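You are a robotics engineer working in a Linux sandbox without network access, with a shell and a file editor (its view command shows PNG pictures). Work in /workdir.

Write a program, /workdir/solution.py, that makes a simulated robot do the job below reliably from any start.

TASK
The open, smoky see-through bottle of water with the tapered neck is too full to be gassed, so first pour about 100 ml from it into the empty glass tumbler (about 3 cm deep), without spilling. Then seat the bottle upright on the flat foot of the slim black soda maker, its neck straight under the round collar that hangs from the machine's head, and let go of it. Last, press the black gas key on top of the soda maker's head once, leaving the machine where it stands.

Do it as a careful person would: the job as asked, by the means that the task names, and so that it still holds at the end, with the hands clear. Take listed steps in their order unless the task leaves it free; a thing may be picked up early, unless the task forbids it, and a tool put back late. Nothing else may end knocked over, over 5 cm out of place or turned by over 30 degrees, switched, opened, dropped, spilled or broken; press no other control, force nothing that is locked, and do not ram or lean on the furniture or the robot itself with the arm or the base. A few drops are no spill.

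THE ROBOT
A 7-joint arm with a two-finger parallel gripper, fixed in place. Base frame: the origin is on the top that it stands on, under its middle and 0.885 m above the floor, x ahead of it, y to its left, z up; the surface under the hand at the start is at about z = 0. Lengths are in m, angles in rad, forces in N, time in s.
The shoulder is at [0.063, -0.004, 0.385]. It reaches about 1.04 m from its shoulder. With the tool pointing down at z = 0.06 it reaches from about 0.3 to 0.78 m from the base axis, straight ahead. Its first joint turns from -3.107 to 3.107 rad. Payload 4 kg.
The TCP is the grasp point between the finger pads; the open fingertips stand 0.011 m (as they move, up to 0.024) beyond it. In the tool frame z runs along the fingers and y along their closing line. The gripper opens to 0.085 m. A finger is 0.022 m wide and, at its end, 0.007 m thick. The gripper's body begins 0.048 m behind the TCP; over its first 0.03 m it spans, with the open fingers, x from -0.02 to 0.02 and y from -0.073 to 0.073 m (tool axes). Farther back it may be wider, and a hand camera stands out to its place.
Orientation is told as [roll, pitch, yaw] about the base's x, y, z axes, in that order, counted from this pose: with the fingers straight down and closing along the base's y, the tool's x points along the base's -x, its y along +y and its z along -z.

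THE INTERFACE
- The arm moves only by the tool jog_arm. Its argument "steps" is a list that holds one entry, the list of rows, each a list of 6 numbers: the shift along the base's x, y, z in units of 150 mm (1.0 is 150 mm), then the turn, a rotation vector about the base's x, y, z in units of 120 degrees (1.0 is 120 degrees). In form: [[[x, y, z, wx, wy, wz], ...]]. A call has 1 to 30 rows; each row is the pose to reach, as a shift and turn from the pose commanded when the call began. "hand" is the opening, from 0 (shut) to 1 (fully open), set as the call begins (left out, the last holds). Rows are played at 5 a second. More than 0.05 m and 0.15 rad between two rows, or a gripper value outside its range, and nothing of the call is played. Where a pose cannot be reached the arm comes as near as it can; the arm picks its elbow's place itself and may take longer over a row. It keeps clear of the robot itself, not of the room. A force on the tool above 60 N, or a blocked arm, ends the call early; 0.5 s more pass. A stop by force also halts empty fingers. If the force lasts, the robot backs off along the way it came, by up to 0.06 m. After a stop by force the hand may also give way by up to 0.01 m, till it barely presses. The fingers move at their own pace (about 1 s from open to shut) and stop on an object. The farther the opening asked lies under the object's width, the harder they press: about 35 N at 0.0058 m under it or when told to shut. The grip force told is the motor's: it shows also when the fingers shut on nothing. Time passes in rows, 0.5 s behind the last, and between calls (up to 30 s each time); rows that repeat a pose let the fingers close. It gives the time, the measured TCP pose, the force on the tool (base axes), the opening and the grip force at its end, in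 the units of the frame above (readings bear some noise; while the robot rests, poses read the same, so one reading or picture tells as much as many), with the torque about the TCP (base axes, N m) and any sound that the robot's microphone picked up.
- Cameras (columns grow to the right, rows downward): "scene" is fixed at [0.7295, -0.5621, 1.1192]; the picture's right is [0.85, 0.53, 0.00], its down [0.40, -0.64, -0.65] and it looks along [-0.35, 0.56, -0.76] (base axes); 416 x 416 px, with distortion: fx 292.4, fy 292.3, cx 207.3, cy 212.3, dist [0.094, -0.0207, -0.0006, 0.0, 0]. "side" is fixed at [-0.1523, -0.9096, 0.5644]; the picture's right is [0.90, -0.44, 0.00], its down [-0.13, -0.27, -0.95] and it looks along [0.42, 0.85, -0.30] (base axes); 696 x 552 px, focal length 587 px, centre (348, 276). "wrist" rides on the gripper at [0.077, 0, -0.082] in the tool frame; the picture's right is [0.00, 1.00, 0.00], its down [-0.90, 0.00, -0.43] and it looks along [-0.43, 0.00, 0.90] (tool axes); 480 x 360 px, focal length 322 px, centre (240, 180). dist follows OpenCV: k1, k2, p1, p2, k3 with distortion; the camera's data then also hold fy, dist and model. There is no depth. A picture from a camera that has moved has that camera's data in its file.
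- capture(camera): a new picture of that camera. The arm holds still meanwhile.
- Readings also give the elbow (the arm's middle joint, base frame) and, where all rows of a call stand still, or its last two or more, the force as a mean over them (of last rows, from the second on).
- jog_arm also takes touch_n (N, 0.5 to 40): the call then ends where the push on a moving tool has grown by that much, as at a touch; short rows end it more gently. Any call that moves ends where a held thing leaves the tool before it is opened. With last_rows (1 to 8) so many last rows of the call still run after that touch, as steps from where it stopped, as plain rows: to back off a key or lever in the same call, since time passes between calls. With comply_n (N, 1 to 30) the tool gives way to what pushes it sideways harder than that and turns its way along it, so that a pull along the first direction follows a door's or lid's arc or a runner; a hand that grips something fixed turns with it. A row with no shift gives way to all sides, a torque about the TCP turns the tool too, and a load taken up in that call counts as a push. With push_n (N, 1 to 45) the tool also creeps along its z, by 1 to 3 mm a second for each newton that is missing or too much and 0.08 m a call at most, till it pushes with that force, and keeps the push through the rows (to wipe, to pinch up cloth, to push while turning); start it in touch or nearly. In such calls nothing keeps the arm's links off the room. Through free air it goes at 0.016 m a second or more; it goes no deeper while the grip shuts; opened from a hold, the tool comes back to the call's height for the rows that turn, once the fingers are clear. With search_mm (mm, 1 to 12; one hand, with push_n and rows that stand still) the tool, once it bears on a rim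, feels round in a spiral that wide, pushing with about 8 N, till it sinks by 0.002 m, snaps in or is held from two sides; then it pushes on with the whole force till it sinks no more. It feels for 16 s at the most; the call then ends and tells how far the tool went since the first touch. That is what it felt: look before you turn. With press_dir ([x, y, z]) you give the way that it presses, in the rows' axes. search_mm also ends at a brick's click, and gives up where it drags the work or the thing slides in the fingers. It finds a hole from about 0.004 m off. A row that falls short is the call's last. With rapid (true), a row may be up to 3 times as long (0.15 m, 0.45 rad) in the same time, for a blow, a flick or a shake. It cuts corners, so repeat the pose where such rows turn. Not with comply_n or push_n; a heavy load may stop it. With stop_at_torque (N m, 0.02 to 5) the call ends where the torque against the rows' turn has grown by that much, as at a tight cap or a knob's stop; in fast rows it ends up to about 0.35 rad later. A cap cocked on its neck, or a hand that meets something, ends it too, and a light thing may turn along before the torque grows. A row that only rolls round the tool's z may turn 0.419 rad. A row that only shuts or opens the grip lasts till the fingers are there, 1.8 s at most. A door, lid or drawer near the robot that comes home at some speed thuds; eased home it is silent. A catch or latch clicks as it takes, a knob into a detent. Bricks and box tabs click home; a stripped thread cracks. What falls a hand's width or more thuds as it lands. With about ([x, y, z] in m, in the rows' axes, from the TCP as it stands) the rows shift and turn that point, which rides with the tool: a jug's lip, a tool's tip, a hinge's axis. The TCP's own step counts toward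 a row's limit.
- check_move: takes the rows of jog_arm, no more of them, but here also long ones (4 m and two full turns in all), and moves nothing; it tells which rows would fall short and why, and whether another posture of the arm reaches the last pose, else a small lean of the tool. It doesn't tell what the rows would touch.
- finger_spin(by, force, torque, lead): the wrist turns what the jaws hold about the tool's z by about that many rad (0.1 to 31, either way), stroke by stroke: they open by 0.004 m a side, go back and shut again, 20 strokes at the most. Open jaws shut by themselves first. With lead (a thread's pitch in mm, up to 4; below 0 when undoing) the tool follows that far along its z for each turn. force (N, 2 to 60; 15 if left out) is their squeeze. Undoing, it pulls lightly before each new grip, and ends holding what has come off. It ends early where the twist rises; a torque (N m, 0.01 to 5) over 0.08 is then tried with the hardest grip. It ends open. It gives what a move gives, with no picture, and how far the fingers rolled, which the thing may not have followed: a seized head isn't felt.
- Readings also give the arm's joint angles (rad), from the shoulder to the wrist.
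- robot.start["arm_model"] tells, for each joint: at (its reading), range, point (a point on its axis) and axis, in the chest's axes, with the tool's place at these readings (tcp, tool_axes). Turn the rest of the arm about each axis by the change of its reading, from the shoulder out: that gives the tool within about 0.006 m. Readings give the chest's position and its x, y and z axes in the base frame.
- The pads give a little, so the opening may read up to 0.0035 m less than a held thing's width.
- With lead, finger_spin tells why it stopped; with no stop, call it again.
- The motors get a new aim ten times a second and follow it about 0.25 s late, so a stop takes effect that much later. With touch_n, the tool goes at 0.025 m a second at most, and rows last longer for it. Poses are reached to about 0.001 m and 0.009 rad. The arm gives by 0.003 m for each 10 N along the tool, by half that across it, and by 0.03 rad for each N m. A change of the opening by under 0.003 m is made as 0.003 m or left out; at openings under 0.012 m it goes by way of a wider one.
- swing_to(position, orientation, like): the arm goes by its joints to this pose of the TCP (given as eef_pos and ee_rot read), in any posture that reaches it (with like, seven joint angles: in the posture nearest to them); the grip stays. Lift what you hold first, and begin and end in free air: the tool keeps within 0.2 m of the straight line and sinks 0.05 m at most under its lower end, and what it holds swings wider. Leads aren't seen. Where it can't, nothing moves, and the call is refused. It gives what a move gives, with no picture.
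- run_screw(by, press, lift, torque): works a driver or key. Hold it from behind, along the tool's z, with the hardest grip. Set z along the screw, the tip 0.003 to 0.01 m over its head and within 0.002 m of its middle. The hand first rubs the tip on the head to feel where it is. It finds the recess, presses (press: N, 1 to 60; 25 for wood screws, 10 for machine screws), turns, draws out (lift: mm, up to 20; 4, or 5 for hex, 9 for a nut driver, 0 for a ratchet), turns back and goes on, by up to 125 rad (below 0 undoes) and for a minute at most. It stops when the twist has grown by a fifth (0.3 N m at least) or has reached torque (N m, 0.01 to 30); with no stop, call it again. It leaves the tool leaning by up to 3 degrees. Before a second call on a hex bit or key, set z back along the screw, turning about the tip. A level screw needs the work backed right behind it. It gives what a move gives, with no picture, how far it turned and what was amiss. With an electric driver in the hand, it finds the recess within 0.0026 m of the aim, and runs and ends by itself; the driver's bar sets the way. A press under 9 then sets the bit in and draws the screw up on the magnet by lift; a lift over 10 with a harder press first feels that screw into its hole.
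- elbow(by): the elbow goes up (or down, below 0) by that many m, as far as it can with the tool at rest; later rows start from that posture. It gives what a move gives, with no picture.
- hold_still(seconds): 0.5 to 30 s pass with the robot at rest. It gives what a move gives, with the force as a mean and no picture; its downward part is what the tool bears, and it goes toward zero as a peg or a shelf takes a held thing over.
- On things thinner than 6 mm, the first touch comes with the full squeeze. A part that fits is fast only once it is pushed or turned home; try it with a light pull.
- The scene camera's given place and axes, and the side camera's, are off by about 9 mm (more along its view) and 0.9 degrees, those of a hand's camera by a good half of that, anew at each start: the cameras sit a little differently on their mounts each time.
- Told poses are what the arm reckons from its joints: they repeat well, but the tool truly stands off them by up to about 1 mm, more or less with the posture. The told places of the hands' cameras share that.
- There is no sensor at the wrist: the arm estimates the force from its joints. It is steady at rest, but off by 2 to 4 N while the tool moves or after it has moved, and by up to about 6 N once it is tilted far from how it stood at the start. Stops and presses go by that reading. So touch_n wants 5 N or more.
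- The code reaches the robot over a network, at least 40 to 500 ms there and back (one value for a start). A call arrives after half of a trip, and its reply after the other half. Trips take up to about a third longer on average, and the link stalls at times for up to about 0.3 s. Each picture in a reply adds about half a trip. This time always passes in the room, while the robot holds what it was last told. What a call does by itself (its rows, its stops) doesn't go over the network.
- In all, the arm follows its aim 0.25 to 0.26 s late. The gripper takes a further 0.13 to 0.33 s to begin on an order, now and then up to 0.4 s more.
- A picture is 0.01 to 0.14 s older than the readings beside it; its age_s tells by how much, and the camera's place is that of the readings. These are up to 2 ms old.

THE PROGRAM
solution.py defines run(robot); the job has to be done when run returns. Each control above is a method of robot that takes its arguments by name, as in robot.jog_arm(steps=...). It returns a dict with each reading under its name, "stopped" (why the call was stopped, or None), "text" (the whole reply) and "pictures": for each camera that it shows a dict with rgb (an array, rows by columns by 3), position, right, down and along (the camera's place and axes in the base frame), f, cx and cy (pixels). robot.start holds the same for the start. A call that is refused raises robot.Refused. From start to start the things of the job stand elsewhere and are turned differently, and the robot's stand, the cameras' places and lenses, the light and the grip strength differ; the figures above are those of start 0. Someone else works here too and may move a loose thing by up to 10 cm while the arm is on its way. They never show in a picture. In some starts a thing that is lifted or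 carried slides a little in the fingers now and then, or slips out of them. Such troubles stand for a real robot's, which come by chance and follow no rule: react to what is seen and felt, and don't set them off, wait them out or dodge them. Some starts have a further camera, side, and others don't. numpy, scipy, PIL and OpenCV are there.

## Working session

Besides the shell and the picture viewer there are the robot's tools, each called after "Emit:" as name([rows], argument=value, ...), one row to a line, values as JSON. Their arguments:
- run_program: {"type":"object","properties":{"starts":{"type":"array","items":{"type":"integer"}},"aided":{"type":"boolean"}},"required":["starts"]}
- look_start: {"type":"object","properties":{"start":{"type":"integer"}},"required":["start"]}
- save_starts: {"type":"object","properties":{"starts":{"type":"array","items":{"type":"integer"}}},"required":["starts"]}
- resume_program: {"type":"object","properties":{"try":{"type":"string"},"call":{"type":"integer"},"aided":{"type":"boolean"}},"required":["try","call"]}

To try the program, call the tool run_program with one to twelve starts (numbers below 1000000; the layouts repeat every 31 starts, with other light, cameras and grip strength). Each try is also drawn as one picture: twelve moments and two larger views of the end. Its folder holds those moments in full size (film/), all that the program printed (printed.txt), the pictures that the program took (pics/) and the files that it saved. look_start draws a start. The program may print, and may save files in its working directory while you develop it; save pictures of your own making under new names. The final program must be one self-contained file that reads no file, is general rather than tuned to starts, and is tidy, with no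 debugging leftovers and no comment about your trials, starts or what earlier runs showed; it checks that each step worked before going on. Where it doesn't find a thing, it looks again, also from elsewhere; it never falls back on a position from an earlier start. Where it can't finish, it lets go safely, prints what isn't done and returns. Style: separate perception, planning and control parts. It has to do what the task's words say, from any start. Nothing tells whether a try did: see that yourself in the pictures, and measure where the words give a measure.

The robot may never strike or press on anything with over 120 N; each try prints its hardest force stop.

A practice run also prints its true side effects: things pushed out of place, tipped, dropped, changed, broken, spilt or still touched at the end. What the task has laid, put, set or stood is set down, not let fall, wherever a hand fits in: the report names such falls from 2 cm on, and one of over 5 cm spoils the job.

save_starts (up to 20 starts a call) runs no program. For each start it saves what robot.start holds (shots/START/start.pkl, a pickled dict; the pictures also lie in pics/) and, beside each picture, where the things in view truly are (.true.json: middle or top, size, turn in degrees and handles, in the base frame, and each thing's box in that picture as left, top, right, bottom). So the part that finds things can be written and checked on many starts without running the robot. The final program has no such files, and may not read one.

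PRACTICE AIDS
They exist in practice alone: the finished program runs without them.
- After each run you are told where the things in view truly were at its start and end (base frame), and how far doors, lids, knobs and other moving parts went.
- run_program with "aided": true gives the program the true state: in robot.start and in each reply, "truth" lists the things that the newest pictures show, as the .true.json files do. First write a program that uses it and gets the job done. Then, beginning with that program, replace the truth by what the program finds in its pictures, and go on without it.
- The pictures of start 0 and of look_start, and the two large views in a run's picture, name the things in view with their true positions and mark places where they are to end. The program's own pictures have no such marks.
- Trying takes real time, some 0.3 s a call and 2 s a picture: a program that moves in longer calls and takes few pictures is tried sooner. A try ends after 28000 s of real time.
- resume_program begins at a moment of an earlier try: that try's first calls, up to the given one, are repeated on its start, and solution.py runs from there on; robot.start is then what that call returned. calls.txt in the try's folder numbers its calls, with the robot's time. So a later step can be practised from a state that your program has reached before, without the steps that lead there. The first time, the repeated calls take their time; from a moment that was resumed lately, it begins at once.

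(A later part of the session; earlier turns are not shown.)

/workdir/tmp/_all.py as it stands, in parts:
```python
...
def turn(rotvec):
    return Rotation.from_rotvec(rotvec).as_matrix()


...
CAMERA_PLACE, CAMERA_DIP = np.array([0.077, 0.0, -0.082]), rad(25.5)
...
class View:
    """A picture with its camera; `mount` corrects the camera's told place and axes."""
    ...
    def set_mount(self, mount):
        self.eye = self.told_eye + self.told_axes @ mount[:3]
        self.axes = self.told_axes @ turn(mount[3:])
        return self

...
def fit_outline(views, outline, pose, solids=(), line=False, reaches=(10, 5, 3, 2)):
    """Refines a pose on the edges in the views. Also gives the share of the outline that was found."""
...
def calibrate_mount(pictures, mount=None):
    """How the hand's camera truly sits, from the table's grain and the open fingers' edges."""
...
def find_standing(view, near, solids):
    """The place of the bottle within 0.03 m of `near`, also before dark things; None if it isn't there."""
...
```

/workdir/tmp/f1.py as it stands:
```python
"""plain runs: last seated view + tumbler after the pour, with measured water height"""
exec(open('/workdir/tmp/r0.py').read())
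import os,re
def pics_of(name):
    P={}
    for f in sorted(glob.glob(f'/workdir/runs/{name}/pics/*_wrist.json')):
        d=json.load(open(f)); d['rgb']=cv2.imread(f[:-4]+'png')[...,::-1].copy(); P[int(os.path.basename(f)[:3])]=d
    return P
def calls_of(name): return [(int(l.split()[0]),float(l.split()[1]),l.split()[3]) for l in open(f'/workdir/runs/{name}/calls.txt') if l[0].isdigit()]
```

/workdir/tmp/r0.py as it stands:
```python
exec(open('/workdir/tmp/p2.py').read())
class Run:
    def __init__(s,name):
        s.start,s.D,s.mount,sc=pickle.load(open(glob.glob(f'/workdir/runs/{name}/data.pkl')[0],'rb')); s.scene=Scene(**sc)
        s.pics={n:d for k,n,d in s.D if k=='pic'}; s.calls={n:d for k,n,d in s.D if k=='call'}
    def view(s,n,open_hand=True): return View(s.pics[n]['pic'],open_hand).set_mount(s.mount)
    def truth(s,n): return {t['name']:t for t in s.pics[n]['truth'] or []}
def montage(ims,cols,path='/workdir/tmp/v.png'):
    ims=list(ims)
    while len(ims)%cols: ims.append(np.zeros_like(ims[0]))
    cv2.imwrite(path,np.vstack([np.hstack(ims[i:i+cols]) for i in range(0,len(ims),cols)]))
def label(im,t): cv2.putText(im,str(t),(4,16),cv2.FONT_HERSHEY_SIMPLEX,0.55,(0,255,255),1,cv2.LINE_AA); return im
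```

View /workdir/tmp/v.png

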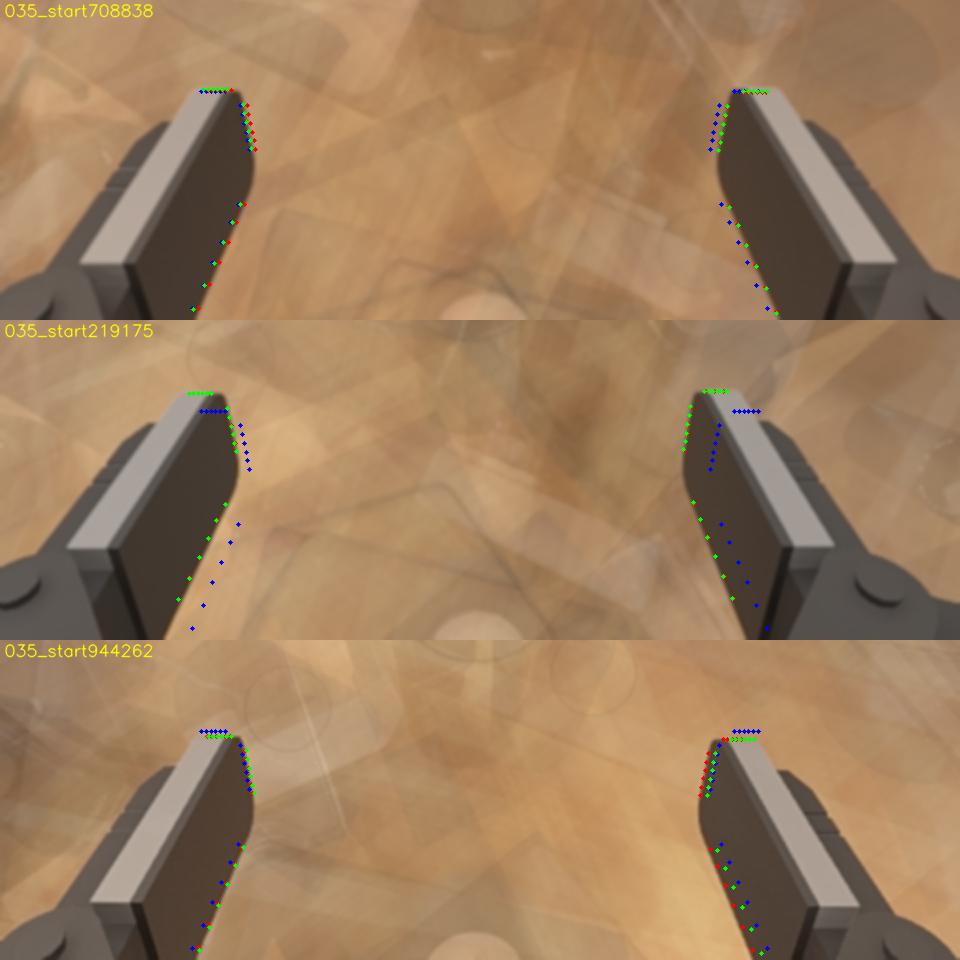

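```bash
cd /workdir && cat > tmp/f9.py <<'EOF'
exec(open('/workdir/tmp/f1.py').read())
CAM=turn([0.0,-CAMERA_DIP,0.0])@turn([0.0,0.0,np.pi/2])
name='035_start708838'; pose=np.array([.775,-.062,0.]); tum=np.array([.191,-.171]); bot=np.array([.602,-.158])
P=pics_of(name); C=calls_of(name); caps=[n for n,t,k in C if k=='capture']; ids=[n for n in P if n][:len(caps)]
mount=calibrate_mount([P[n] for n in ids[:6]])
for cn,n in zip(caps,ids):
    v=View(P[n]).set_mount(mount); tool=v.told_axes@CAM.T; tcp=v.told_eye-tool@CAMERA_PLACE
    s='%3d %3d tcp %s az %4.0f pitch %3.0f'%(cn,n,np.round(tcp,3),np.degrees(np.arctan2(tool[1,2],tool[0,2])),np.degrees(-np.arcsin(tool[2,2]))); out=''
    m,share=fit_outline([v],soda_maker_outline,pose)
    if share>0.6: out+=' maker %s'%np.round((m-pose)*1000,1)
    m,share=fit_outline([v],tumbler_outline,tum,line=True)
    if share>0.6: out+=' tumbler %s'%np.round((m-tum)*1000,1)
    if cn<28 and cn>14:
        p=find_standing(v,bot,[])
        if p is not None: out+=' bottle %s'%np.round((p-bot)*1000,1)
    if out: print(s,out)
EOF
python tmp/f9.py
```

```text
  9  11 tcp [0.387 0.088 0.56 ] az   15 pitch  68  maker [-1.4  1.1 -3.6]
 13  16 tcp [ 0.32  -0.218  0.561] az  -40 pitch  68  maker [ 0.4 -0.4 15.8] tumbler [-0.  -1.5]
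 16  20 tcp [ 0.46  -0.242  0.265] az   30 pitch  27  bottle [-1.2  2.5]
 18  23 tcp [ 0.082 -0.235  0.302] az   30 pitch  42  tumbler [-3.  1.]
 23  30 tcp [ 0.544 -0.253  0.251] az   60 pitch  33  maker [-4.5  3.1 -5.2] bottle [-4.1  2.7]
 25  32 tcp [ 0.544 -0.253  0.149] az   60 pitch  33  bottle [-3.2  2.7]
 27  35 tcp [ 0.566 -0.213  0.131] az   60 pitch  27  bottle [-2.8  2.8]
 37  47 tcp [ 0.481 -0.18   0.115] az   71 pitch  18  maker [-4.2  3.3  1.1]
 41  53 tcp [ 0.302 -0.212  0.115] az   86 pitch  18  tumbler [-3.7  1.7]
 57  73 tcp [ 0.364 -0.116  0.251] az -125 pitch  28  tumbler [-3.4 -4.2]
 61  78 tcp [ 0.341 -0.156  0.113] az -125 pitch  22  tumbler [-1.9 -2.8]
 65  83 tcp [ 0.303 -0.209  0.098] az -125 pitch  13  tumbler [-5.7 -1.9]
 67  85 tcp [ 0.318 -0.201  0.099] az -125 pitch  13  tumbler [-2.7 -2.8]
 69  88 tcp [ 0.299 -0.216  0.098] az -129 pitch  13  tumbler [-6.8 -1.2]
 70  89 tcp [ 0.299 -0.216  0.098] az -129 pitch  13  tumbler [-6.8 -1.2]
 71  90 tcp [ 0.299 -0.216  0.098] az -129 pitch  13  tumbler [-6.7 -1.3]
 83 105 tcp [ 0.299 -0.216  0.099] az -129 pitch  13  tumbler [-7.3 -1.4]
 85 107 tcp [ 0.299 -0.216  0.099] az -129 pitch  13  tumbler [-7.4 -1.5]
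109 136 tcp [ 0.567 -0.162  0.28 ] az   26 pitch  14  maker [-3.2  8.2 17.4]
112 139 tcp [ 0.248 -0.326  0.25 ] az   65 pitch  33  maker [ -4.8   7.8 -10.6] tumbler [-4.7  5.5]
116 144 tcp [ 0.266 -0.278  0.131] az   65 pitch  27  maker [-2.6  6.4 -2.9] tumbler [-4.5  5.4]
120 148 tcp [ 0.292 -0.22   0.115] az   65 pitch  18  maker [-0.6  7.8 -2.7]
122 150 tcp [ 0.34  -0.199  0.116] az   62 pitch  18  maker [-1.5  7.8 -2.2]
124 153 tcp [ 0.384 -0.182  0.116] az   58 pitch  18  maker [ -1.5   8.4 -11.8]
126 155 tcp [ 0.427 -0.165  0.116] az   54 pitch  18  maker [-2.   8.1 -7.7]
132 162 tcp [ 0.546 -0.118  0.116] az   32 pitch  18  maker [-1.3  8.3 15.6]
134 164 tcp [ 0.581 -0.099  0.115] az   23 pitch  18  maker [-1.1  7.2 16.3]
153 185 tcp [ 0.655 -0.074  0.166] az    9 pitch  33  maker [-1.9  5.5 13. ]
154 186 tcp [ 0.655 -0.074  0.166] az    9 pitch  33  maker [-2.   5.5 13. ]
```

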